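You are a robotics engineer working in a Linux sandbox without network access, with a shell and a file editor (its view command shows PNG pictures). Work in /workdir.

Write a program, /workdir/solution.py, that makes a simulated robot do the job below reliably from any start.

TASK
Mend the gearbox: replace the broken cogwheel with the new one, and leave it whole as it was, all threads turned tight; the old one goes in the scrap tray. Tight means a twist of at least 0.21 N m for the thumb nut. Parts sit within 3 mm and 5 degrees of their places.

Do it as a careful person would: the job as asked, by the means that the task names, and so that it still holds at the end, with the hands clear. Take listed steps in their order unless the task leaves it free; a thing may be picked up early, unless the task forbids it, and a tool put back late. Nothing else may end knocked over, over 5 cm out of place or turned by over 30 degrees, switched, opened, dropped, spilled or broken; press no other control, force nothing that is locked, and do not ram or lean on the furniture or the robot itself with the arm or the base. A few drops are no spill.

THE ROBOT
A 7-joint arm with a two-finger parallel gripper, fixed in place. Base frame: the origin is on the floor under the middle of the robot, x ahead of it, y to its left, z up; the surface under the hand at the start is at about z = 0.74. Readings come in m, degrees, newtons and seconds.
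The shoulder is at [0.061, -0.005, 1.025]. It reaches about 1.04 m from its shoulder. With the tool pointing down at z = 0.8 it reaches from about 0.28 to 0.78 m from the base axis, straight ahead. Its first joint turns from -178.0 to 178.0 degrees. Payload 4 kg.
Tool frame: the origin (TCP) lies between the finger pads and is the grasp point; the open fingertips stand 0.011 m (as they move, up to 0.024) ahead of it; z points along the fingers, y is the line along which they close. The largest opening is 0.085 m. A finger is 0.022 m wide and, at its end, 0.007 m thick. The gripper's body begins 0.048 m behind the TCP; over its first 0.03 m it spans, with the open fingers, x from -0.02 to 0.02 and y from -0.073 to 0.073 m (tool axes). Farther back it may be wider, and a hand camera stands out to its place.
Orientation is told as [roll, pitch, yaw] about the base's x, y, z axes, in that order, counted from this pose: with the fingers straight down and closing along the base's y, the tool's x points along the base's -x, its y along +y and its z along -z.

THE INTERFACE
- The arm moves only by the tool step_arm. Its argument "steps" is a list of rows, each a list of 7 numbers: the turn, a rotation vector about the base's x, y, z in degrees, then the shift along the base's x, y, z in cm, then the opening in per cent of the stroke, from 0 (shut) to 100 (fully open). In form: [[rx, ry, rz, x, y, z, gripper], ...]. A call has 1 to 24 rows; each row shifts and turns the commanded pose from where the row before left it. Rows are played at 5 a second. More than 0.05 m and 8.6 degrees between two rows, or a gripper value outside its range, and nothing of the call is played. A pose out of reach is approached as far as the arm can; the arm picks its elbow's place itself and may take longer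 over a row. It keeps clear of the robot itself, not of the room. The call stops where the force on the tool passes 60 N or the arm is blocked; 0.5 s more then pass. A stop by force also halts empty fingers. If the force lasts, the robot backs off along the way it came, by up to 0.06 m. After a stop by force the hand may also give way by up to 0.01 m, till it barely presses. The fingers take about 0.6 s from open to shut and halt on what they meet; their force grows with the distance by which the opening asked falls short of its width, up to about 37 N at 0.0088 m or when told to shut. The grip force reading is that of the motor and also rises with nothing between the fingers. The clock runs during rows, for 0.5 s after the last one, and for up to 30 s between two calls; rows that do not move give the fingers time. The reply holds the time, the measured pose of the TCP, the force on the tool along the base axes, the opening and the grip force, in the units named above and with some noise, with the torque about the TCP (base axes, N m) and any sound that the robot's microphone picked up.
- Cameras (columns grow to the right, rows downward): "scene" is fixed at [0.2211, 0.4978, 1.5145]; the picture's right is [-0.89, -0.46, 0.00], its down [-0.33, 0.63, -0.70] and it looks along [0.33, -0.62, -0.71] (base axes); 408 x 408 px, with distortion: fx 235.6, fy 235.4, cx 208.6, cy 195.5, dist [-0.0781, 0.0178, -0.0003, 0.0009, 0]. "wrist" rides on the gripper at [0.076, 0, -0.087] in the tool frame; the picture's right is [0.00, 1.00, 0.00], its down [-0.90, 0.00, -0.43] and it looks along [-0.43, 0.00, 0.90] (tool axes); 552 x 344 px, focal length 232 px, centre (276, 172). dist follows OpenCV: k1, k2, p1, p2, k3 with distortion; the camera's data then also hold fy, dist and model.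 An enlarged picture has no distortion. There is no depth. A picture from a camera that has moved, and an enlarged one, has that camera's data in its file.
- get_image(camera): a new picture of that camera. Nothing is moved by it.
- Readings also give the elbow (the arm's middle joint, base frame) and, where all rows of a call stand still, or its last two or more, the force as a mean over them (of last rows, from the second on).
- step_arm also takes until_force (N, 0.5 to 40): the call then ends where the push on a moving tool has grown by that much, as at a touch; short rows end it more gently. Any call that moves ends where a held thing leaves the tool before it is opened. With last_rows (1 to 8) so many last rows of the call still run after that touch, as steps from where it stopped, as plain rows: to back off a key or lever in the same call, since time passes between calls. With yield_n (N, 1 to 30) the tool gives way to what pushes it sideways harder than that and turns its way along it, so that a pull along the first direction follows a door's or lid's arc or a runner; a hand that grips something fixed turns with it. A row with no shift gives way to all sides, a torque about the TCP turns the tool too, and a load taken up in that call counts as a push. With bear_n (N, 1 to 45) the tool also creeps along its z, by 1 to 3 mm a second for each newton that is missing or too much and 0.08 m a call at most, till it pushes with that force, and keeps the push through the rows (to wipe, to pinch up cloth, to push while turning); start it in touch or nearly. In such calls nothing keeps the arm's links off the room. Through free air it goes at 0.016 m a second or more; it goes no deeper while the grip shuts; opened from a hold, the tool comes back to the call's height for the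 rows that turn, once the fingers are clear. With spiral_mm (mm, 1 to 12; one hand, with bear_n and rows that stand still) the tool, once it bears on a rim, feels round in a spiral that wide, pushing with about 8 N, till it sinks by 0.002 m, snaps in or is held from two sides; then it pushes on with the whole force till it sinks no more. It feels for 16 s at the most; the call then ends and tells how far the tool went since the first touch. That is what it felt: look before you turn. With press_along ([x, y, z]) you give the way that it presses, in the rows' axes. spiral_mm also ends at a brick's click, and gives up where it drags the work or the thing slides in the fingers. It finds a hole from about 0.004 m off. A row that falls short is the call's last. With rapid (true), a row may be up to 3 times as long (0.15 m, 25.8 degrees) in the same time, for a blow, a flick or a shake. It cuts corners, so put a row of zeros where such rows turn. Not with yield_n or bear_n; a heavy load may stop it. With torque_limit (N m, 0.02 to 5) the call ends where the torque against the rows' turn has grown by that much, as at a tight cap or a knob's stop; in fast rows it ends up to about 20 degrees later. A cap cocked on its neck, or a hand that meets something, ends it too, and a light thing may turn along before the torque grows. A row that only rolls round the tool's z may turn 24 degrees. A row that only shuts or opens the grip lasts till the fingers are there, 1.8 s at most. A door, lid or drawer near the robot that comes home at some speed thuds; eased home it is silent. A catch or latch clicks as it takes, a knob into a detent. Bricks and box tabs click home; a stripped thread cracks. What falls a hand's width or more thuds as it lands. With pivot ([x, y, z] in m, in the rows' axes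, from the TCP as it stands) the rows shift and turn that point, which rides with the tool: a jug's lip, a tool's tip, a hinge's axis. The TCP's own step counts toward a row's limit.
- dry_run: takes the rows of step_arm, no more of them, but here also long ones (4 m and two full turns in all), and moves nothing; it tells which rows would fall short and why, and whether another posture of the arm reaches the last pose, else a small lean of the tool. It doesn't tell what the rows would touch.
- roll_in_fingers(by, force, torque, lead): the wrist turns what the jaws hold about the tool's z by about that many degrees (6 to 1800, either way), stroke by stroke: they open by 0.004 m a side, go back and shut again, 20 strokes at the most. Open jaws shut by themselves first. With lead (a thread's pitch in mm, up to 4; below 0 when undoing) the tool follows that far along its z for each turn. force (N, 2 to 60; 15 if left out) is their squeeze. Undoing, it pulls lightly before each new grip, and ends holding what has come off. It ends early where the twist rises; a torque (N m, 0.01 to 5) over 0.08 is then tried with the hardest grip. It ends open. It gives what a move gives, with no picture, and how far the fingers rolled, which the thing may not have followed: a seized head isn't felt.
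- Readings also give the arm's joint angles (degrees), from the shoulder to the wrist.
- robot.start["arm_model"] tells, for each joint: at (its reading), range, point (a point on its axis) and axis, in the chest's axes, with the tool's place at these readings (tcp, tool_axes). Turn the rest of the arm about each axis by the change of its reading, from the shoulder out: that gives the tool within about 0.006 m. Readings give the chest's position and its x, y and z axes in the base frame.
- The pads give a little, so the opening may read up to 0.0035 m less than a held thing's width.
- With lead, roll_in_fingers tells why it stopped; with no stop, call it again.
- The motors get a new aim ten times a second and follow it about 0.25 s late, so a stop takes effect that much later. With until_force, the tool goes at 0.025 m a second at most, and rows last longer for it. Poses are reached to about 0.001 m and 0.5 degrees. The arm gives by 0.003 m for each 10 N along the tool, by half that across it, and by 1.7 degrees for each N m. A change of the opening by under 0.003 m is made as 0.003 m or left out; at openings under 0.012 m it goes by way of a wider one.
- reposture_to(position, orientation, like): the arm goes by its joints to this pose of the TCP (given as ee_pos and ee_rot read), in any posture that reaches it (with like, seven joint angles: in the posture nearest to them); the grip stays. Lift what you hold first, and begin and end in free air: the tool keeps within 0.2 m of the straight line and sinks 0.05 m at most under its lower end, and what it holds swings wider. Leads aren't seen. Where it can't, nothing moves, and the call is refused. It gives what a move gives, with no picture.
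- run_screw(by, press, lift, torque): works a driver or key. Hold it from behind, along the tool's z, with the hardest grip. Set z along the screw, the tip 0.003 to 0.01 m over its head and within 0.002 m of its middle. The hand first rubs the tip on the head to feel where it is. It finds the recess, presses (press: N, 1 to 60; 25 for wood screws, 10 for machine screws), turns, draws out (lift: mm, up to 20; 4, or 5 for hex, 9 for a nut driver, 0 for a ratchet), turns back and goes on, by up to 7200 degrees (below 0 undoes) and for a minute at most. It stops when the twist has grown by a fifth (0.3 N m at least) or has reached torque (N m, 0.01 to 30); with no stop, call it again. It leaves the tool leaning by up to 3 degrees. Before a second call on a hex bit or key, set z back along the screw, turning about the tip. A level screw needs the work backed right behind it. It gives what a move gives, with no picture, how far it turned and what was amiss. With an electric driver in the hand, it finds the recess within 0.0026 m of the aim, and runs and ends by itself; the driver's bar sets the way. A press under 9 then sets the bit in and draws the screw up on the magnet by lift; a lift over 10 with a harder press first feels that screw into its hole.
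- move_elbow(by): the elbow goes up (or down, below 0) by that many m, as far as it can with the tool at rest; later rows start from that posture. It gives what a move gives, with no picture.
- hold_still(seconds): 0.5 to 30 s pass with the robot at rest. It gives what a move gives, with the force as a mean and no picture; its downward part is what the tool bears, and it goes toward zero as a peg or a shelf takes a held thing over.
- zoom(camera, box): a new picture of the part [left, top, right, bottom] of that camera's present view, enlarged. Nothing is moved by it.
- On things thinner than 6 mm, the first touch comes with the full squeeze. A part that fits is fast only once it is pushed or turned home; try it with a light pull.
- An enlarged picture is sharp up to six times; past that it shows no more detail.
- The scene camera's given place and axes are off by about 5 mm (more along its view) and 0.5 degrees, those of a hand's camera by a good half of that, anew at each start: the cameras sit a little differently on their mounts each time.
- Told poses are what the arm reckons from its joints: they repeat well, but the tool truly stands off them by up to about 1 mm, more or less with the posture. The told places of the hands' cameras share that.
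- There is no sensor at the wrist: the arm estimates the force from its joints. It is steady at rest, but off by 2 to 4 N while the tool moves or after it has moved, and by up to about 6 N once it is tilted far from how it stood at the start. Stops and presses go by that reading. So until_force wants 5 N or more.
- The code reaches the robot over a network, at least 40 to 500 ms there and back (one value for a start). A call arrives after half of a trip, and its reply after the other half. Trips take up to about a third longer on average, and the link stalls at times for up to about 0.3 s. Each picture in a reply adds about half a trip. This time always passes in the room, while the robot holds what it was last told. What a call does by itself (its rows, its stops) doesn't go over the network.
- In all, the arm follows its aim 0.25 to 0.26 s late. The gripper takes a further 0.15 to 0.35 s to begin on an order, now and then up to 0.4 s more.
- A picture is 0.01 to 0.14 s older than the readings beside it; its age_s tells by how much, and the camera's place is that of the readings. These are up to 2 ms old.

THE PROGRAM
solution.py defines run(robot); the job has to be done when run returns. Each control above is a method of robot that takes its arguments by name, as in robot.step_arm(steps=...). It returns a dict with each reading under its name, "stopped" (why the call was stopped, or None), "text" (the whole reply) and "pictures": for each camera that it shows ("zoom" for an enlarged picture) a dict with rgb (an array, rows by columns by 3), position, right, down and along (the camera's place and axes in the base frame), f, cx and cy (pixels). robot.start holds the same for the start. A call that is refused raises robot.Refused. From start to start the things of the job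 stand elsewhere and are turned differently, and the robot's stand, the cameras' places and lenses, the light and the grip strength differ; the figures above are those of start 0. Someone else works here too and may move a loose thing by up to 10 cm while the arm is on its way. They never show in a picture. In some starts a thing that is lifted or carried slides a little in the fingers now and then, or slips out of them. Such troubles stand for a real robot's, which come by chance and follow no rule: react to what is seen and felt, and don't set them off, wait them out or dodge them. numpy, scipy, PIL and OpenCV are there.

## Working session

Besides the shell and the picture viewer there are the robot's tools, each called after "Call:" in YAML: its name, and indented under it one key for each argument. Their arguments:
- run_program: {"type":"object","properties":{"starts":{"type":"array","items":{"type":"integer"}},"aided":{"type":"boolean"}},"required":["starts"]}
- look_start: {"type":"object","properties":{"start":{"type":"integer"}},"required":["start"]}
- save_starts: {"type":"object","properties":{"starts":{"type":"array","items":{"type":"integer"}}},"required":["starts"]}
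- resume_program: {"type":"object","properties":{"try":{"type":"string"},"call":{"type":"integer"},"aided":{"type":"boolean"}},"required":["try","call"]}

Start 0 reads:
t: 0.0
ee_pos: [0.4556, -0.0634, 1.0883]
ee_rot: [0.0, 0.0, 0.0]
wrist_force: [0.0, 0.0, 0.0]
ft_torque: [0.0, 0.0, 0.0]
width: 0.0851
gripper_force: 0.1
joint angles: [10.4, 12.4, 25.3, 85.5, -5.3, 83.3, -165.0]
elbow: [0.152, 0.0109, 1.4349]
chest position: [-0.0001, -0.0, 1.025]
chest axes: [[1.0, -0.0004, 0.0], [0.0004, 1.0, 0.0], [0.0, 0.0, 1.0]]
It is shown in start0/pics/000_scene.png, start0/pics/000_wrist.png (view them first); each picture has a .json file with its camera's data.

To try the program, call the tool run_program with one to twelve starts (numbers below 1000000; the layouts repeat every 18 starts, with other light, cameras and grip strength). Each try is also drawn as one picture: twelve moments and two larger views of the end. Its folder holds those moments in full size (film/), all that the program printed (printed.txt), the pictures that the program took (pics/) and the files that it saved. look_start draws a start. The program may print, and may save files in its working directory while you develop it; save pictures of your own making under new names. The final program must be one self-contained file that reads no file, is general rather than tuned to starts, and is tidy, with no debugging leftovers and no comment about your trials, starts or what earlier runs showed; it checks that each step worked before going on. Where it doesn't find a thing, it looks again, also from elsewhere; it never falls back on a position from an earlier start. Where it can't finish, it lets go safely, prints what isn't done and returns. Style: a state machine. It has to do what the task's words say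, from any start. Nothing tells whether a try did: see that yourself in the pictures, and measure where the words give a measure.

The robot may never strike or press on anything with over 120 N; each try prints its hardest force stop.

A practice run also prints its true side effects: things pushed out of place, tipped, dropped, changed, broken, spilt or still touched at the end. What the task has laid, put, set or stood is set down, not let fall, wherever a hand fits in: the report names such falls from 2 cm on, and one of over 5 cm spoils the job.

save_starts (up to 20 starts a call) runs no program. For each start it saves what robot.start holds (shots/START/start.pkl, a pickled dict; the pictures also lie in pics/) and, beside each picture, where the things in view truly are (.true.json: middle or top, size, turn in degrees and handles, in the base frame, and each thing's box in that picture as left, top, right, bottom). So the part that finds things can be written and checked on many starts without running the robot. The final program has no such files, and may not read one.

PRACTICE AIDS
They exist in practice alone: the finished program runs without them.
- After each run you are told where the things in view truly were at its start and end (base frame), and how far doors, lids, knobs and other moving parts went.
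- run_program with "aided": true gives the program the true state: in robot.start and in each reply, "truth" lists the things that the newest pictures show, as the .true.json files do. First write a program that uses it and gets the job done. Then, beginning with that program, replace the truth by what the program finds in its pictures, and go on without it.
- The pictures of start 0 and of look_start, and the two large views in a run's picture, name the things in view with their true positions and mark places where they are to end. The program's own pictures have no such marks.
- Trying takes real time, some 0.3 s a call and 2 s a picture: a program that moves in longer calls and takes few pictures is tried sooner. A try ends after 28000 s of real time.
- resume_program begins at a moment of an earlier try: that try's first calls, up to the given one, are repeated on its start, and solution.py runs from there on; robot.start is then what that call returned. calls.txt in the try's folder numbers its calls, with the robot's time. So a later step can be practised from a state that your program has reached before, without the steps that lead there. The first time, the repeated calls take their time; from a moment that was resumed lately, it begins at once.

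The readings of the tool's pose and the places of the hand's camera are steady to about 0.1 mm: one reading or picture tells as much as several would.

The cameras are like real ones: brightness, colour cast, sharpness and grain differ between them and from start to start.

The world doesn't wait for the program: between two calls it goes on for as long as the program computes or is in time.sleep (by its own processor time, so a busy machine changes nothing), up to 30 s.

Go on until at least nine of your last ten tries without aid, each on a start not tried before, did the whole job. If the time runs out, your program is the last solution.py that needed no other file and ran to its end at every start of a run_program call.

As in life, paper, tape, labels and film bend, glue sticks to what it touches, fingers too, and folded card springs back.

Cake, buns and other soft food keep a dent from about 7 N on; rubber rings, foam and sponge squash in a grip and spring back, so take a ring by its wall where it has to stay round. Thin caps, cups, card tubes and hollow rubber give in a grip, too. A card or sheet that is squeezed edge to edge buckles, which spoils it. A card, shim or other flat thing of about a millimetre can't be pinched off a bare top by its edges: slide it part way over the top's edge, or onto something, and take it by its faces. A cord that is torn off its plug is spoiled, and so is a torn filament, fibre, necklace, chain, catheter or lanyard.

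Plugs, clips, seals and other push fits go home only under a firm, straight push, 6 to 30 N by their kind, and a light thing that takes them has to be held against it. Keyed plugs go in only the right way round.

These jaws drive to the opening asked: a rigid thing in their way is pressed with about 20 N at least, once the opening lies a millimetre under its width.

```bash
cd /workdir; ls -laR . | head -50; cat start0/pics/*.json; nproc; free -g; python3 -c "import cv2, scipy, numpy; print(cv2.__version__, scipy.__version__, numpy.__version__)"; python3 --version
```

```text
.:
total 16
drwxr-xr-x  4 agent agent 4096 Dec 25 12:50 .
drwxr-xr-x 22 root  root  4096 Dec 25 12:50 ..
drwxr-xr-x  2 agent agent 4096 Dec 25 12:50 pics
drwxr-xr-x  3 agent agent 4096 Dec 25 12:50 start0

./pics:
total 8
drwxr-xr-x 2 agent agent 4096 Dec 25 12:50 .
drwxr-xr-x 4 agent agent 4096 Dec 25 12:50 ..

./start0:
total 12
drwxr-xr-x 3 agent agent 4096 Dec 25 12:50 .
drwxr-xr-x 4 agent agent 4096 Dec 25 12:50 ..
drwxr-xr-x 2 agent agent 4096 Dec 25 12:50 pics

./start0/pics:
total 524
drwxr-xr-x 2 agent agent   4096 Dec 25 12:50 .
drwxr-xr-x 3 agent agent   4096 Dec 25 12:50 ..
-rw-r--r-- 1 agent agent    278 Jan  1  1970 000_scene.json
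-rw-r--r-- 1 agent agent 230601 Jan  1  1970 000_scene.png
-rw-r--r-- 1 agent agent    191 Jan  1  1970 000_wrist.json
-rw-r--r-- 1 agent agent 283255 Jan  1  1970 000_wrist.png
{"position": [0.2211, 0.4978, 1.5145], "right": [-0.8859, -0.4639, 0.0], "down": [-0.3291, 0.6286, -0.7047], "along": [0.3269, -0.6243, -0.7095], "f": 235.6, "cx": 208.6, "cy": 195.5, "fy": 235.4, "dist": [-0.0781, 0.0178, -0.0003, 0.0009, 0], "model": "radial", "age_s": 0.104}{"position": [0.3796, -0.0632, 1.1749], "right": [0.0025, 1.0, 0.0], "down": [0.903, -0.0022, 0.4296], "along": [0.4296, -0.001, -0.903], "f": 231.5, "cx": 276.0, "cy": 172.0, "age_s": 0.047}2
               total        used        free      shared  buff/cache   available
Mem:               3           0           3           0           0           3
Swap:              0           0           0
4.12.0 1.16.1 2.3.5
Python 3.13.15
```

View /workdir/start0/pics/000_scene.png

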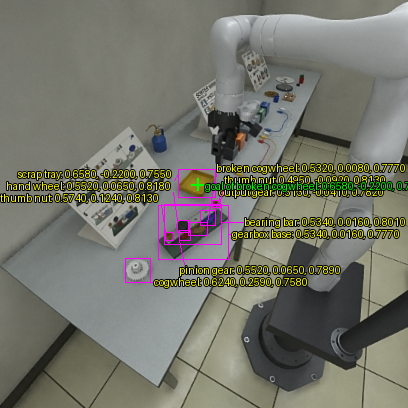

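View /workdir/start0/pics/000_wrist.png

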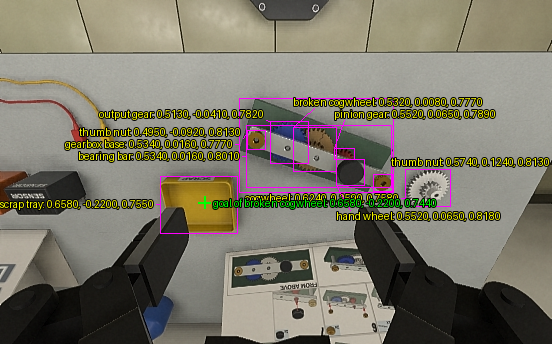

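Call:
save_starts:
  starts: [0,1,2,3,4,5,6,7,8,9,10,11,12,13,14,15,16,17]

```text
shots/0: start.pkl, pics/000_scene.true.json, pics/000_wrist.true.json
shots/1: start.pkl, pics/000_scene.true.json, pics/000_wrist.true.json
shots/2: start.pkl, pics/000_scene.true.json, pics/000_wrist.true.json
shots/3: start.pkl, pics/000_scene.true.json, pics/000_wrist.true.json
shots/4: start.pkl, pics/000_scene.true.json, pics/000_wrist.true.json
shots/5: start.pkl, pics/000_scene.true.json, pics/000_wrist.true.json
shots/6: start.pkl, pics/000_scene.true.json, pics/000_wrist.true.json
shots/7: start.pkl, pics/000_scene.true.json, pics/000_wrist.true.json
shots/8: start.pkl, pics/000_scene.true.json, pics/000_wrist.true.json
shots/9: start.pkl, pics/000_scene.true.json, pics/000_wrist.true.json
shots/10: start.pkl, pics/000_scene.true.json, pics/000_wrist.true.json
shots/11: start.pkl, pics/000_scene.true.json, pics/000_wrist.true.json
shots/12: start.pkl, pics/000_scene.true.json, pics/000_wrist.true.json
shots/13: start.pkl, pics/000_scene.true.json, pics/000_wrist.true.json
shots/14: start.pkl, pics/000_scene.true.json, pics/000_wrist.true.json
shots/15: start.pkl, pics/000_scene.true.json, pics/000_wrist.true.json
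shots/16: start.pkl, pics/000_scene.true.json, pics/000_wrist.true.json
shots/17: start.pkl, pics/000_scene.true.json, pics/000_wrist.true.json
```

```bash
cd /workdir; ls -R shots/0; cat shots/0/pics/000_wrist.true.json; echo; cat shots/0/pics/000_scene.true.json; python3 -c "
import pickle
d=pickle.load(open('shots/0/start.pkl','rb'))
for k,v in d.items():
    if k=='pictures':
        for c,p in v.items():
            print(c,{a:(b if a!='rgb' else b.shape) for a,b in p.items()})
    else: print(k,':',v)
"
```

```text
shots/0:
pics
start.pkl

shots/0/pics:
000_scene.json
000_scene.png
000_scene.true.json
000_wrist.json
000_wrist.png
000_wrist.true.json
{"time_s": 0.0, "things": [{"name": "gearbox base", "centre": [0.534, 0.016, 0.777], "size": [0.276, 0.1, 0.074], "yaw": -110.0, "tilt": 0, "foot_top_z": [0.74, 0.814], "box": [239, 98, 393, 192]}, {"name": "pinion gear", "centre": [0.552, 0.065, 0.789], "size": [0.045, 0.045, 0.062], "yaw": -110.0, "tilt": 0, "foot_top_z": [0.758, 0.82], "box": [334, 148, 354, 159]}, {"name": "cogwheel", "centre": [0.624, 0.259, 0.758], "size": [0.085, 0.085, 0.037], "yaw": 69.0, "tilt": 0, "foot_top_z": [0.74, 0.777], "box": [405, 169, 450, 206]}, {"name": "output gear", "centre": [0.513, -0.041, 0.782], "size": [0.075, 0.075, 0.025], "yaw": -110.0, "tilt": 0, "foot_top_z": [0.77, 0.795], "box": [270, 121, 308, 163]}, {"name": "bearing bar", "centre": [0.534, 0.016, 0.801], "size": [0.26, 0.032, 0.01], "yaw": -110.0, "tilt": 0, "foot_top_z": [0.796, 0.806], "box": [246, 125, 391, 187]}, {"name": "thumb nut", "centre": [0.574, 0.124, 0.813], "size": [0.028, 0.027, 0.015], "yaw": -110.0, "tilt": 0, "foot_top_z": [0.806, 0.821], "box": [373, 174, 392, 191]}, {"name": "thumb nut", "centre": [0.495, -0.092, 0.813], "size": [0.028, 0.027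, 0.015], "yaw": -110.0, "tilt": 0, "foot_top_z": [0.806, 0.821], "box": [247, 130, 265, 149]}, {"name": "hand wheel", "centre": [0.552, 0.065, 0.818], "size": [0.044, 0.043, 0.016], "yaw": -110.0, "tilt": 0, "foot_top_z": [0.81, 0.826], "box": [336, 159, 364, 185]}, {"name": "broken cogwheel", "centre": [0.532, 0.008, 0.777], "size": [0.085, 0.085, 0.037], "yaw": -110.0, "tilt": 0, "foot_top_z": [0.758, 0.795], "box": [293, 127, 336, 171]}, {"name": "scrap tray", "top": [0.658, -0.22, 0.744], "size": [0.13, 0.116], "yaw": -90.0}, {"name": "scrap tray", "centre": [0.658, -0.22, 0.755], "size": [0.14, 0.125, 0.03], "yaw": -90.0, "tilt": 0, "foot_top_z": [0.74, 0.77], "box": [160, 176, 237, 233]}]}
{"time_s": 0.0, "things": [{"name": "gearbox base", "centre": [0.534, 0.016, 0.777], "size": [0.276, 0.1, 0.074], "yaw": -110.0, "tilt": 0, "foot_top_z": [0.74, 0.814], "box": [158, 205, 228, 259]}, {"name": "pinion gear", "centre": [0.552, 0.065, 0.789], "size": [0.045, 0.045, 0.062], "yaw": -110.0, "tilt": 0, "foot_top_z": [0.758, 0.82], "box": [179, 230, 190, 240]}, {"name": "cogwheel", "centre": [0.624, 0.259, 0.758], "size": [0.085, 0.085, 0.037], "yaw": 69.0, "tilt": 0, "foot_top_z": [0.74, 0.777], "box": [125, 258, 150, 282]}, {"name": "output gear", "centre": [0.513, -0.041, 0.782], "size": [0.075, 0.075, 0.025], "yaw": -110.0, "tilt": 0, "foot_top_z": [0.77, 0.795], "box": [200, 210, 215, 225]}, {"name": "bearing bar", "centre": [0.534, 0.016, 0.801], "size": [0.26, 0.032, 0.01], "yaw": -110.0, "tilt": 0, "foot_top_z": [0.796, 0.806], "box": [164, 204, 221, 244]}, {"name": "thumb nut", "centre": [0.574, 0.124, 0.813], "size": [0.028, 0.027, 0.015], "yaw": -110.0, "tilt": 0, "foot_top_z": [0.806, 0.821], "box": [165, 232, 173, 240]}, {"name": "thumb nut", "centre": [0.495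, -0.092, 0.813], "size": [0.028, 0.027, 0.015], "yaw": -110.0, "tilt": 0, "foot_top_z": [0.806, 0.821], "box": [212, 200, 220, 207]}, {"name": "hand wheel", "centre": [0.552, 0.065, 0.818], "size": [0.044, 0.043, 0.016], "yaw": -110.0, "tilt": 0, "foot_top_z": [0.81, 0.826], "box": [177, 220, 189, 232]}, {"name": "broken cogwheel", "centre": [0.532, 0.008, 0.777], "size": [0.085, 0.085, 0.037], "yaw": -110.0, "tilt": 0, "foot_top_z": [0.758, 0.795], "box": [188, 222, 207, 235]}, {"name": "scrap tray", "top": [0.658, -0.22, 0.744], "size": [0.13, 0.116], "yaw": -90.0}, {"name": "scrap tray", "centre": [0.658, -0.22, 0.755], "size": [0.14, 0.125, 0.03], "yaw": -90.0, "tilt": 0, "foot_top_z": [0.74, 0.77], "box": [178, 169, 215, 197]}]}stopped : None
text : t: 0.0
ee_pos: [0.4556, -0.0634, 1.0883]
ee_rot: [0.0, 0.0, 0.0]
wrist_force: [0.0, 0.0, 0.0]
ft_torque: [0.0, 0.0, 0.0]
width: 0.0851
gripper_force: 0.1
joint angles: [10.4, 12.4, 25.3, 85.5, -5.3, 83.3, -165.0]
elbow: [0.152, 0.0109, 1.4349]
chest position: [-0.0001, -0.0, 1.025]
chest axes: [[1.0, -0.0004, 0.0], [0.0004, 1.0, 0.0], [0.0, 0.0, 1.0]]
t : 0.0
ee_pos : [0.4556, -0.0634, 1.0883]
ee_rot : [0.0, 0.0, 0.0]
wrist_force : [0.0, 0.0, 0.0]
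ft_torque : [0.0, 0.0, 0.0]
width : 0.0851
gripper_force : 0.1
joint angles : [10.4, 12.4, 25.3, 85.5, -5.3, 83.3, -165.0]
elbow : [0.152, 0.0109, 1.4349]
chest position : [-0.0001, -0.0, 1.025]
chest axes : [[1.0, -0.0004, 0.0], [0.0004, 1.0, 0.0], [0.0, 0.0, 1.0]]
scene {'position': array([0.2211, 0.4978, 1.5145]), 'right': array([-0.8859, -0.4639,  0.    ]), 'down': array([-0.3291,  0.6286, -0.7047]), 'along': array([ 0.3269, -0.6243, -0.7095]), 'f': 235.6, 'cx': 208.6, 'cy': 195.5, 'fy': 235.4, 'dist': array([-0.0781,  0.0178, -0.0003,  0.0009,  0.    ]), 'model': 'radial', 'age_s': 0.104, 'rgb': (408, 408, 3)}
wrist {'position': array([ 0.3796, -0.0632,  1.1749]), 'right': array([0.0025, 1.    , 0.    ]), 'down': array([ 0.903 , -0.0022,  0.4296]), 'along': array([ 0.4296, -0.001 , -0.903 ]), 'f': 231.5, 'cx': 276.0, 'cy': 172.0, 'age_s': 0.047, 'rgb': (344, 552, 3)}
arm_model : {'at': [10.4, 12.36, 25.28, 85.53, -5.31, 83.29, -165.02], 'range': [[-175.0, 175.0], [-126.0, 126.0], [-175.0, 175.0], [2.0, 145.0], [-175.0, 175.0], [-117.0, 117.0], [-175.0, 175.0]], 'point': [[0.06, 0.0, -0.1284], [0.061, -0.0053, 0.0], [0.1064, -0.0034, 0.2055], [0.1523, 0.0109, 0.4104], [0.3538, -0.0365, 0.3855], [0.4555, -0.0636, 0.3731], [0.4556, -0.0633, 0.2057]], 'axis': [[0.0, 0.0, 1.0], [-0.1805, 0.9836, 0.0], [-0.2105, -0.0386, -0.9768], [0.2471, 0.9647, -0.0914], [-0.9594, 0.2568, 0.1168], [0.2586, 0.966, 0.0005], [-0.0001, -0.0004, 1.0]], 'slides': [False, False, False, False, False, False, False], 'tcp': [0.4556, -0.0632, 0.0636], 'tool_axes': [[-1.0, 0.0001, -0.0001], [0.0001, 1.0, 0.0004], [0.0001, 0.0004, -1.0]]}
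```

```bash
cd /workdir; cat > util.py <<'E'
import pickle, json, numpy as np, cv2
def load(s):
    d=pickle.load(open(f'/workdir/shots/{s}/start.pkl','rb'))
    th=[]
    for c in ('scene','wrist'):
        for t in json.load(open(f'/workdir/shots/{s}/pics/000_{c}.true.json'))['things']:
            t2={k:v for k,v in t.items() if k!='box'}
            if t2 not in th: th.append(t2)
    return d,th
E
python3 -c "
from util import *
ims=[];sc=[]
for s in range(18):
    d,th=load(s)
    print('---',s,d['ee_pos'],d['ee_rot'],d['joint angles'],d['chest position'],d['pictures']['wrist']['f'],d['pictures']['wrist']['rgb'].shape,d['pictures']['scene']['position'],d['pictures']['scene']['rgb'].shape)
    for t in th:
        if 'centre' in t: print('   ',t['name'],t['centre'],t['size'],t['yaw'],t['foot_top_z'])
    ims.append(cv2.resize(d['pictures']['wrist']['rgb'],(552,344)));sc.append(cv2.resize(d['pictures']['scene']['rgb'],(408,408)))
for k in range(2):
    cv2.imwrite(f'pics/w{k}.png',np.vstack([np.hstack(ims[k*9+i*3:k*9+i*3+3]) for i in range(3)])[:,:,::-1])
    cv2.imwrite(f'pics/s{k}.png',np.vstack([np.hstack(sc[k*9+i*3:k*9+i*3+3]) for i in range(3)])[:,:,::-1])
"
```

```text
--- 0 [0.4556, -0.0634, 1.0883] [0.0, 0.0, 0.0] [10.4, 12.4, 25.3, 85.5, -5.3, 83.3, -165.0] [-0.0001, -0.0, 1.025] 231.5 (344, 552, 3) [0.2211 0.4978 1.5145] (408, 408, 3)
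    gearbox base [0.534, 0.016, 0.777] [0.276, 0.1, 0.074] -110.0 [0.74, 0.814]
    pinion gear [0.552, 0.065, 0.789] [0.045, 0.045, 0.062] -110.0 [0.758, 0.82]
    cogwheel [0.624, 0.259, 0.758] [0.085, 0.085, 0.037] 69.0 [0.74, 0.777]
    output gear [0.513, -0.041, 0.782] [0.075, 0.075, 0.025] -110.0 [0.77, 0.795]
    bearing bar [0.534, 0.016, 0.801] [0.26, 0.032, 0.01] -110.0 [0.796, 0.806]
    thumb nut [0.574, 0.124, 0.813] [0.028, 0.027, 0.015] -110.0 [0.806, 0.821]
    thumb nut [0.495, -0.092, 0.813] [0.028, 0.027, 0.015] -110.0 [0.806, 0.821]
    hand wheel [0.552, 0.065, 0.818] [0.044, 0.043, 0.016] -110.0 [0.81, 0.826]
    broken cogwheel [0.532, 0.008, 0.777] [0.085, 0.085, 0.037] -110.0 [0.758, 0.795]
    scrap tray [0.658, -0.22, 0.755] [0.14, 0.125, 0.03] -90.0 [0.74, 0.77]
--- 1 [0.334, 0.3153, 1.0463] [0.0, 0.0, -0.1] [44.1, 15.7, -6.3, 88.2, 1.8, 76.2, 129.3] [-0.0, 0.0001, 1.0248] 231.5 (344, 552, 3) [ 0.4009 -0.4978  1.5144] (408, 408, 3)
    gearbox base [0.628, 0.011, 0.777] [0.276, 0.1, 0.074] -75.0 [0.74, 0.814]
    pinion gear [0.614, 0.061, 0.789] [0.045, 0.045, 0.062] -75.0 [0.758, 0.82]
    cogwheel [0.538, 0.36, 0.758] [0.085, 0.085, 0.037] 121.0 [0.74, 0.777]
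    output gear [0.644, -0.048, 0.782] [0.075, 0.075, 0.025] -75.0 [0.77, 0.795]
    bearing bar [0.628, 0.011, 0.801] [0.26, 0.032, 0.01] -75.0 [0.796, 0.806]
    thumb nut [0.597, 0.122, 0.813] [0.028, 0.027, 0.015] -75.0 [0.806, 0.821]
    thumb nut [0.659, -0.1, 0.813] [0.028, 0.027, 0.015] -75.0 [0.806, 0.821]
    hand wheel [0.614, 0.061, 0.818] [0.044, 0.043, 0.016] -75.0 [0.81, 0.826]
    broken cogwheel [0.63, 0.003, 0.777] [0.085, 0.085, 0.037] -75.0 [0.758, 0.795]
--- 2 [0.3841, 0.254, 1.0113] [0.0, 0.0, -0.2] [26.4, 17.0, -15.4, 93.6, 4.8, 70.0, 137.1] [0.0, 0.0, 1.0247] 231.5 (344, 552, 3) [ 0.4005 -0.4977  1.5143] (408, 408, 3)
    gearbox base [0.678, -0.038, 0.777] [0.276, 0.1, 0.074] -85.0 [0.74, 0.814]
    pinion gear [0.674, 0.014, 0.789] [0.045, 0.045, 0.062] -85.0 [0.758, 0.82]
    cogwheel [0.59, 0.225, 0.758] [0.085, 0.085, 0.037] 108.0 [0.74, 0.777]
    output gear [0.684, -0.099, 0.782] [0.075, 0.075, 0.025] -85.0 [0.77, 0.795]
    bearing bar [0.678, -0.038, 0.801] [0.26, 0.032, 0.01] -85.0 [0.796, 0.806]
    thumb nut [0.668, 0.077, 0.813] [0.028, 0.027, 0.015] -85.0 [0.806, 0.821]
    thumb nut [0.688, -0.152, 0.813] [0.028, 0.027, 0.015] -85.0 [0.806, 0.821]
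    hand wheel [0.674, 0.014, 0.818] [0.044, 0.043, 0.016] -85.0 [0.81, 0.826]
    broken cogwheel [0.679, -0.046, 0.777] [0.085, 0.085, 0.037] -85.0 [0.758, 0.795]
--- 3 [0.4617, -0.0124, 1.0331] [0.0, -0.1, -0.1] [124.8, -43.2, 84.4, 94.6, 43.0, 90.4, 137.9] [0.0001, -0.0, 1.0249] 231.5 (344, 552, 3) [0.4009 0.4981 1.3542] (408, 408, 3)
    gearbox base [0.704, 0.166, 0.777] [0.276, 0.1, 0.074] -107.0 [0.74, 0.814]
    pinion gear [0.72, 0.216, 0.789] [0.045, 0.045, 0.062] -107.0 [0.758, 0.82]
    cogwheel [0.531, 0.411, 0.758] [0.085, 0.085, 0.037] 87.0 [0.74, 0.777]
    output gear [0.686, 0.107, 0.782] [0.075, 0.075, 0.025] -107.0 [0.77, 0.795]
    bearing bar [0.704, 0.166, 0.801] [0.26, 0.032, 0.01] -107.0 [0.796, 0.806]
    thumb nut [0.738, 0.276, 0.813] [0.028, 0.027, 0.015] -107.0 [0.806, 0.821]
    thumb nut [0.67, 0.056, 0.813] [0.028, 0.027, 0.015] -107.0 [0.806, 0.821]
    hand wheel [0.72, 0.216, 0.818] [0.044, 0.043, 0.016] -107.0 [0.81, 0.826]
    broken cogwheel [0.702, 0.158, 0.777] [0.085, 0.085, 0.037] -107.0 [0.758, 0.795]
    scrap tray [0.708, -0.17, 0.755] [0.14, 0.125, 0.03] -90.0 [0.74, 0.77]
    yellow plug [0.565, -0.33, 0.747] [0.016, 0.014, 0.041] -90.0 [0.74, 0.754]
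--- 4 [0.3289, -0.3882, 1.0246] [0.0, 0.0, 0.0] [-54.2, 23.4, 1.8, 80.7, -0.7, 75.9, -123.9] [-0.0, -0.0, 1.0248] 231.5 (344, 552, 3) [0.401  0.4976 1.3546] (408, 408, 3)
    gearbox base [0.631, -0.059, 0.777] [0.276, 0.1, 0.074] -125.0 [0.74, 0.814]
    pinion gear [0.661, -0.016, 0.789] [0.045, 0.045, 0.062] -125.0 [0.758, 0.82]
    cogwheel [0.614, 0.322, 0.758] [0.085, 0.085, 0.037] -2.0 [0.74, 0.777]
    output gear [0.596, -0.109, 0.782] [0.075, 0.075, 0.025] -125.0 [0.77, 0.795]
    bearing bar [0.631, -0.059, 0.801] [0.26, 0.032, 0.01] -125.0 [0.796, 0.806]
    thumb nut [0.697, 0.036, 0.813] [0.028, 0.027, 0.015] -125.0 [0.806, 0.821]
    thumb nut [0.566, -0.153, 0.813] [0.028, 0.027, 0.015] -125.0 [0.806, 0.821]
    hand wheel [0.661, -0.016, 0.818] [0.044, 0.043, 0.016] -125.0 [0.81, 0.826]
    broken cogwheel [0.626, -0.066, 0.777] [0.085, 0.085, 0.037] -125.0 [0.758, 0.795]
    yellow plug [0.615, -0.48, 0.747] [0.016, 0.014, 0.041] -90.0 [0.74, 0.754]
    red plug [0.614, -0.53, 0.747] [0.016, 0.014, 0.038] -90.0 [0.74, 0.754]
--- 5 [0.3007, -0.351, 1.0332] [0.0, 0.0, -0.1] [-55.7, 17.0, 0.0, 88.7, 0.0, 74.3, -124.4] [-0.0001, 0.0, 1.0249] 231.5 (344, 552, 3) [ 0.4013 -0.6476  1.5147] (408, 408, 3)
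    gearbox base [0.58, -0.206, 0.777] [0.276, 0.1, 0.074] -73.0 [0.74, 0.814]
    cogwheel [0.668, 0.106, 0.758] [0.085, 0.085, 0.037] 173.0 [0.74, 0.777]
    output gear [0.598, -0.265, 0.782] [0.075, 0.075, 0.025] -73.0 [0.77, 0.795]
    bearing bar [0.58, -0.206, 0.801] [0.26, 0.032, 0.01] -73.0 [0.796, 0.806]
    thumb nut [0.546, -0.097, 0.813] [0.028, 0.027, 0.015] -73.0 [0.806, 0.821]
    thumb nut [0.614, -0.316, 0.813] [0.028, 0.027, 0.015] -73.0 [0.806, 0.821]
    hand wheel [0.565, -0.157, 0.818] [0.044, 0.043, 0.016] -73.0 [0.81, 0.826]
    broken cogwheel [0.582, -0.214, 0.777] [0.085, 0.085, 0.037] -73.0 [0.758, 0.795]
    yellow plug [0.615, -0.48, 0.747] [0.016, 0.014, 0.041] -90.0 [0.74, 0.754]
--- 6 [0.5181, -0.0637, 1.0289] [0.0, 0.0, 0.0] [13.9, 23.6, 33.2, 83.0, -13.0, 77.3, -160.0] [0.0002, -0.0001, 1.0247] 231.5 (344, 552, 3) [0.2207 0.6469 1.5154] (408, 408, 3)
    gearbox base [0.555, -0.008, 0.777] [0.276, 0.1, 0.074] -78.0 [0.74, 0.814]
    pinion gear [0.545, 0.043, 0.789] [0.045, 0.045, 0.062] -78.0 [0.758, 0.82]
    cogwheel [0.716, 0.167, 0.758] [0.085, 0.085, 0.037] 18.0 [0.74, 0.777]
    output gear [0.568, -0.068, 0.782] [0.075, 0.075, 0.025] -78.0 [0.77, 0.795]
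    bearing bar [0.555, -0.008, 0.801] [0.26, 0.032, 0.01] -78.0 [0.796, 0.806]
    thumb nut [0.532, 0.104, 0.813] [0.028, 0.027, 0.015] -78.0 [0.806, 0.821]
    thumb nut [0.578, -0.121, 0.813] [0.028, 0.027, 0.015] -78.0 [0.806, 0.821]
    hand wheel [0.545, 0.043, 0.818] [0.044, 0.043, 0.016] -78.0 [0.81, 0.826]
    broken cogwheel [0.557, -0.017, 0.777] [0.085, 0.085, 0.037] -78.0 [0.758, 0.795]
    scrap tray [0.708, -0.27, 0.755] [0.14, 0.125, 0.03] -90.0 [0.74, 0.77]
--- 7 [0.4782, 0.2587, 1.0052] [0.1, -0.1, -0.1] [18.4, 28.5, -21.5, 78.6, 10.4, 74.7, 139.7] [0.0, 0.0001, 1.025] 231.5 (344, 552, 3) [0.0528 0.648  1.3563] (408, 408, 3)
    gearbox base [0.582, 0.103, 0.777] [0.276, 0.1, 0.074] -130.0 [0.74, 0.814]
    pinion gear [0.616, 0.143, 0.789] [0.045, 0.045, 0.062] -130.0 [0.758, 0.82]
    cogwheel [0.623, 0.338, 0.758] [0.085, 0.085, 0.037] 66.0 [0.74, 0.777]
    output gear [0.543, 0.056, 0.782] [0.075, 0.075, 0.025] -130.0 [0.77, 0.795]
    bearing bar [0.582, 0.103, 0.801] [0.26, 0.032, 0.01] -130.0 [0.796, 0.806]
    thumb nut [0.656, 0.191, 0.813] [0.028, 0.027, 0.015] -130.0 [0.806, 0.821]
    thumb nut [0.508, 0.015, 0.813] [0.028, 0.027, 0.015] -130.0 [0.806, 0.821]
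    hand wheel [0.616, 0.143, 0.818] [0.044, 0.043, 0.016] -130.0 [0.81, 0.826]
    broken cogwheel [0.577, 0.096, 0.777] [0.085, 0.085, 0.037] -130.0 [0.758, 0.795]
    leaflet [0.834, 0.155, 0.873] [0.42, 0.193, 0.265] -93.0 [0.74, 1.005]
--- 8 [0.4775, -0.2597, 1.0278] [0.0, 0.0, 0.0] [-12.1, 27.6, 32.7, 77.1, -14.8, 79.5, -135.5] [-0.0, -0.0002, 1.0247] 231.5 (344, 552, 3) [0.4015 0.4978 1.3545] (408, 408, 3)
    gearbox base [0.686, -0.003, 0.777] [0.276, 0.1, 0.074] -72.0 [0.74, 0.814]
    pinion gear [0.67, 0.047, 0.789] [0.045, 0.045, 0.062] -72.0 [0.758, 0.82]
    cogwheel [0.561, 0.254, 0.758] [0.085, 0.085, 0.037] 123.0 [0.74, 0.777]
    output gear [0.705, -0.061, 0.782] [0.075, 0.075, 0.025] -72.0 [0.77, 0.795]
    bearing bar [0.686, -0.003, 0.801] [0.26, 0.032, 0.01] -72.0 [0.796, 0.806]
    thumb nut [0.651, 0.107, 0.813] [0.028, 0.027, 0.015] -72.0 [0.806, 0.821]
    thumb nut [0.722, -0.112, 0.813] [0.028, 0.027, 0.015] -72.0 [0.806, 0.821]
    hand wheel [0.67, 0.047, 0.818] [0.044, 0.043, 0.016] -72.0 [0.81, 0.826]
    broken cogwheel [0.689, -0.011, 0.777] [0.085, 0.085, 0.037] -72.0 [0.758, 0.795]
    yellow plug [0.616, -0.43, 0.747] [0.016, 0.014, 0.041] -90.0 [0.74, 0.754]
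    red plug [0.614, -0.48, 0.747] [0.016, 0.014, 0.038] -90.0 [0.74, 0.754]
    scrap tray [0.758, -0.27, 0.755] [0.14, 0.125, 0.03] -90.0 [0.74, 0.77]
--- 9 [0.3511, 0.2965, 1.0996] [0.0, 0.0, -0.2] [44.2, 14.1, -1.6, 80.2, 0.4, 85.7, 134.1] [0.0, 0.0, 1.0248] 231.5 (344, 552, 3) [ 0.2218 -0.6476  1.3551] (408, 408, 3)
    gearbox base [0.62, 0.039, 0.777] [0.276, 0.1, 0.074] -53.0 [0.74, 0.814]
    pinion gear [0.588, 0.08, 0.789] [0.045, 0.045, 0.062] -53.0 [0.758, 0.82]
    cogwheel [0.568, 0.319, 0.758] [0.085, 0.085, 0.037] 117.0 [0.74, 0.777]
    output gear [0.657, -0.01, 0.782] [0.075, 0.075, 0.025] -53.0 [0.77, 0.795]
    bearing bar [0.62, 0.039, 0.801] [0.26, 0.032, 0.01] -53.0 [0.796, 0.806]
    thumb nut [0.55, 0.13, 0.813] [0.028, 0.027, 0.015] -53.0 [0.806, 0.821]
    thumb nut [0.69, -0.053, 0.813] [0.028, 0.027, 0.015] -53.0 [0.806, 0.821]
    hand wheel [0.588, 0.08, 0.818] [0.044, 0.043, 0.016] -53.0 [0.81, 0.826]
    broken cogwheel [0.625, 0.032, 0.777] [0.085, 0.085, 0.037] -53.0 [0.758, 0.795]
--- 10 [0.521, 0.1557, 1.0852] [0.1, -0.1, -0.1] [-5.7, 30.0, -44.3, 67.4, 20.4, 90.0, 145.5] [0.0001, 0.0, 1.0247] 231.5 (344, 552, 3) [0.2226 0.4995 1.5147] (408, 408, 3)
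    gearbox base [0.588, 0.158, 0.777] [0.276, 0.1, 0.074] -163.0 [0.74, 0.814]
    pinion gear [0.638, 0.172, 0.789] [0.045, 0.045, 0.062] -163.0 [0.758, 0.82]
    cogwheel [0.562, 0.493, 0.758] [0.085, 0.085, 0.037] -42.0 [0.74, 0.777]
    output gear [0.529, 0.14, 0.782] [0.075, 0.075, 0.025] -163.0 [0.77, 0.795]
    bearing bar [0.588, 0.158, 0.801] [0.26, 0.032, 0.01] -163.0 [0.796, 0.806]
    thumb nut [0.698, 0.19, 0.813] [0.028, 0.027, 0.015] -163.0 [0.806, 0.821]
    thumb nut [0.477, 0.125, 0.813] [0.028, 0.027, 0.015] -163.0 [0.806, 0.821]
    hand wheel [0.638, 0.172, 0.818] [0.044, 0.043, 0.016] -163.0 [0.81, 0.826]
    broken cogwheel [0.58, 0.155, 0.777] [0.085, 0.085, 0.037] -163.0 [0.758, 0.795]
--- 11 [0.4999, -0.2255, 1.0468] [0.0, -0.1, -0.1] [-5.3, 28.1, 37.1, 73.8, -16.6, 83.4, -139.0] [-0.0002, -0.0, 1.0248] 231.5 (344, 552, 3) [0.4005 0.4979 1.5142] (408, 408, 3)
    gearbox base [0.631, 0.057, 0.777] [0.276, 0.1, 0.074] -99.0 [0.74, 0.814]
    pinion gear [0.639, 0.109, 0.789] [0.045, 0.045, 0.062] -99.0 [0.758, 0.82]
    cogwheel [0.695, 0.377, 0.758] [0.085, 0.085, 0.037] 66.0 [0.74, 0.777]
    output gear [0.622, -0.003, 0.782] [0.075, 0.075, 0.025] -99.0 [0.77, 0.795]
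    bearing bar [0.631, 0.057, 0.801] [0.26, 0.032, 0.01] -99.0 [0.796, 0.806]
    thumb nut [0.648, 0.171, 0.813] [0.028, 0.027, 0.015] -99.0 [0.806, 0.821]
    thumb nut [0.613, -0.056, 0.813] [0.028, 0.027, 0.015] -99.0 [0.806, 0.821]
    hand wheel [0.639, 0.109, 0.818] [0.044, 0.043, 0.016] -99.0 [0.81, 0.826]
    broken cogwheel [0.63, 0.049, 0.777] [0.085, 0.085, 0.037] -99.0 [0.758, 0.795]
    yellow plug [0.565, -0.38, 0.747] [0.016, 0.014, 0.041] -90.0 [0.74, 0.754]
    scrap tray [0.708, -0.22, 0.755] [0.14, 0.125, 0.03] -90.0 [0.74, 0.77]
    red plug [0.564, -0.43, 0.747] [0.016, 0.014, 0.038] -90.0 [0.74, 0.754]
--- 12 [0.3963, -0.2005, 1.0995] [0.1, 0.0, -0.1] [-2.7, 11.6, 35.8, 85.5, -6.8, 85.3, -141.5] [-0.0, -0.0002, 1.0247] 231.5 (344, 552, 3) [0.0521 0.6479 1.5151] (408, 408, 3)
    gearbox base [0.564, 0.073, 0.777] [0.276, 0.1, 0.074] -151.0 [0.74, 0.814]
    pinion gear [0.609, 0.099, 0.789] [0.045, 0.045, 0.062] -151.0 [0.758, 0.82]
    cogwheel [0.642, 0.422, 0.758] [0.085, 0.085, 0.037] 5.0 [0.74, 0.777]
    output gear [0.511, 0.043, 0.782] [0.075, 0.075, 0.025] -151.0 [0.77, 0.795]
    bearing bar [0.564, 0.073, 0.801] [0.26, 0.032, 0.01] -151.0 [0.796, 0.806]
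    thumb nut [0.664, 0.13, 0.813] [0.028, 0.027, 0.015] -151.0 [0.806, 0.821]
    thumb nut [0.464, 0.017, 0.813] [0.028, 0.027, 0.015] -151.0 [0.806, 0.821]
    hand wheel [0.609, 0.099, 0.818] [0.044, 0.043, 0.016] -151.0 [0.81, 0.826]
    broken cogwheel [0.557, 0.069, 0.777] [0.085, 0.085, 0.037] -151.0 [0.758, 0.795]
    yellow plug [0.515, -0.33, 0.747] [0.016, 0.014, 0.041] -90.0 [0.74, 0.754]
    red plug [0.514, -0.38, 0.747] [0.016, 0.014, 0.038] -90.0 [0.74, 0.754]
    scrap tray [0.658, -0.17, 0.755] [0.14, 0.125, 0.03] -90.0 [0.74, 0.77]
--- 13 [0.4495, 0.0967, 1.1061] [0.0, 0.0, 0.0] [-30.5, 24.0, -68.3, 80.3, 22.3, 90.3, 144.1] [0.0001, -0.0, 1.025] 231.5 (344, 552, 3) [ 0.0517 -0.6481  1.5146] (408, 408, 3)
    gearbox base [0.551, 0.127, 0.777] [0.276, 0.1, 0.074] -51.0 [0.74, 0.814]
    pinion gear [0.518, 0.168, 0.789] [0.045, 0.045, 0.062] -51.0 [0.758, 0.82]
    cogwheel [0.582, 0.391, 0.758] [0.085, 0.085, 0.037] 99.0 [0.74, 0.777]
    output gear [0.59, 0.08, 0.782] [0.075, 0.075, 0.025] -51.0 [0.77, 0.795]
    bearing bar [0.551, 0.127, 0.801] [0.26, 0.032, 0.01] -51.0 [0.796, 0.806]
    thumb nut [0.478, 0.217, 0.813] [0.028, 0.027, 0.015] -51.0 [0.806, 0.821]
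    thumb nut [0.624, 0.038, 0.813] [0.028, 0.027, 0.015] -51.0 [0.806, 0.821]
    hand wheel [0.518, 0.168, 0.818] [0.044, 0.043, 0.016] -51.0 [0.81, 0.826]
    broken cogwheel [0.556, 0.121, 0.777] [0.085, 0.085, 0.037] -51.0 [0.758, 0.795]
--- 14 [0.401, 0.2246, 1.0761] [0.0, 0.0, 0.0] [13.5, 15.4, -26.4, 84.7, 6.8, 81.6, 140.0] [0.0001, 0.0, 1.0248] 231.5 (344, 552, 3) [ 0.2217 -0.4976  1.355 ] (408, 408, 3)
    gearbox base [0.721, 0.099, 0.777] [0.276, 0.1, 0.074] -82.0 [0.74, 0.814]
    pinion gear [0.714, 0.151, 0.789] [0.045, 0.045, 0.062] -82.0 [0.758, 0.82]
    cogwheel [0.521, 0.327, 0.758] [0.085, 0.085, 0.037] -36.0 [0.74, 0.777]
    output gear [0.73, 0.038, 0.782] [0.075, 0.075, 0.025] -82.0 [0.77, 0.795]
    bearing bar [0.721, 0.099, 0.801] [0.26, 0.032, 0.01] -82.0 [0.796, 0.806]
    thumb nut [0.704, 0.213, 0.813] [0.028, 0.027, 0.015] -82.0 [0.806, 0.821]
    thumb nut [0.738, -0.015, 0.813] [0.028, 0.027, 0.015] -82.0 [0.806, 0.821]
    hand wheel [0.714, 0.151, 0.818] [0.044, 0.043, 0.016] -82.0 [0.81, 0.826]
    broken cogwheel [0.722, 0.091, 0.777] [0.085, 0.085, 0.037] -82.0 [0.758, 0.795]
--- 15 [0.4719, -0.2699, 1.0422] [0.0, 0.0, 0.0] [-14.4, 27.1, 31.3, 74.8, -13.8, 81.8, -135.1] [0.0, 0.0001, 1.0248] 231.5 (344, 552, 3) [0.2216 0.4978 1.3547] (408, 408, 3)
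    gearbox base [0.613, -0.006, 0.777] [0.276, 0.1, 0.074] -18.0 [0.74, 0.814]
    pinion gear [0.563, 0.01, 0.789] [0.045, 0.045, 0.062] -18.0 [0.758, 0.82]
    cogwheel [0.524, 0.307, 0.758] [0.085, 0.085, 0.037] 124.0 [0.74, 0.777]
    output gear [0.671, -0.025, 0.782] [0.075, 0.075, 0.025] -18.0 [0.77, 0.795]
    bearing bar [0.613, -0.006, 0.801] [0.26, 0.032, 0.01] -18.0 [0.796, 0.806]
    thumb nut [0.503, 0.029, 0.813] [0.028, 0.027, 0.015] -18.0 [0.806, 0.821]
    thumb nut [0.722, -0.041, 0.813] [0.028, 0.027, 0.015] -18.0 [0.806, 0.821]
    hand wheel [0.563, 0.01, 0.818] [0.044, 0.043, 0.016] -18.0 [0.81, 0.826]
    broken cogwheel [0.621, -0.009, 0.777] [0.085, 0.085, 0.037] -18.0 [0.758, 0.795]
    yellow plug [0.566, -0.43, 0.747] [0.016, 0.014, 0.041] -90.0 [0.74, 0.754]
    red plug [0.564, -0.48, 0.747] [0.016, 0.014, 0.038] -90.0 [0.74, 0.754]
    scrap tray [0.708, -0.27, 0.755] [0.14, 0.125, 0.03] -90.0 [0.74, 0.77]
--- 16 [0.4536, 0.282, 1.0303] [0.0, 0.0, 0.0] [26.9, 25.7, -13.6, 77.0, 6.0, 78.0, 139.5] [0.0001, 0.0001, 1.0249] 231.5 (344, 552, 3) [ 0.0515 -0.647   1.3557] (408, 408, 3)
    gearbox base [0.628, 0.121, 0.777] [0.276, 0.1, 0.074] -98.0 [0.74, 0.814]
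    pinion gear [0.635, 0.173, 0.789] [0.045, 0.045, 0.062] -98.0 [0.758, 0.82]
    cogwheel [0.593, 0.391, 0.758] [0.085, 0.085, 0.037] 139.0 [0.74, 0.777]
    output gear [0.619, 0.061, 0.782] [0.075, 0.075, 0.025] -98.0 [0.77, 0.795]
    bearing bar [0.628, 0.121, 0.801] [0.26, 0.032, 0.01] -98.0 [0.796, 0.806]
    thumb nut [0.644, 0.235, 0.813] [0.028, 0.027, 0.015] -98.0 [0.806, 0.821]
    thumb nut [0.611, 0.007, 0.813] [0.028, 0.027, 0.015] -98.0 [0.806, 0.821]
    hand wheel [0.635, 0.173, 0.818] [0.044, 0.043, 0.016] -98.0 [0.81, 0.826]
    broken cogwheel [0.627, 0.113, 0.777] [0.085, 0.085, 0.037] -98.0 [0.758, 0.795]
--- 17 [0.4298, 0.0724, 1.1023] [0.1, -0.1, -0.1] [-41.8, 26.1, -81.5, 85.1, 25.8, 90.6, 141.5] [-0.0002, 0.0001, 1.0246] 231.5 (344, 552, 3) [ 0.4017 -0.6477  1.355 ] (408, 408, 3)
    gearbox base [0.684, 0.027, 0.777] [0.276, 0.1, 0.074] -75.0 [0.74, 0.814]
    pinion gear [0.67, 0.078, 0.789] [0.045, 0.045, 0.062] -75.0 [0.758, 0.82]
    cogwheel [0.652, 0.314, 0.758] [0.085, 0.085, 0.037] 14.0 [0.74, 0.777]
    output gear [0.699, -0.032, 0.782] [0.075, 0.075, 0.025] -75.0 [0.77, 0.795]
    bearing bar [0.684, 0.027, 0.801] [0.26, 0.032, 0.01] -75.0 [0.796, 0.806]
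    thumb nut [0.654, 0.139, 0.813] [0.028, 0.027, 0.015] -75.0 [0.806, 0.821]
    thumb nut [0.713, -0.084, 0.813] [0.028, 0.027, 0.015] -75.0 [0.806, 0.821]
    hand wheel [0.67, 0.078, 0.818] [0.044, 0.043, 0.016] -75.0 [0.81, 0.826]
    broken cogwheel [0.686, 0.019, 0.777] [0.085, 0.085, 0.037] -75.0 [0.758, 0.795]
```

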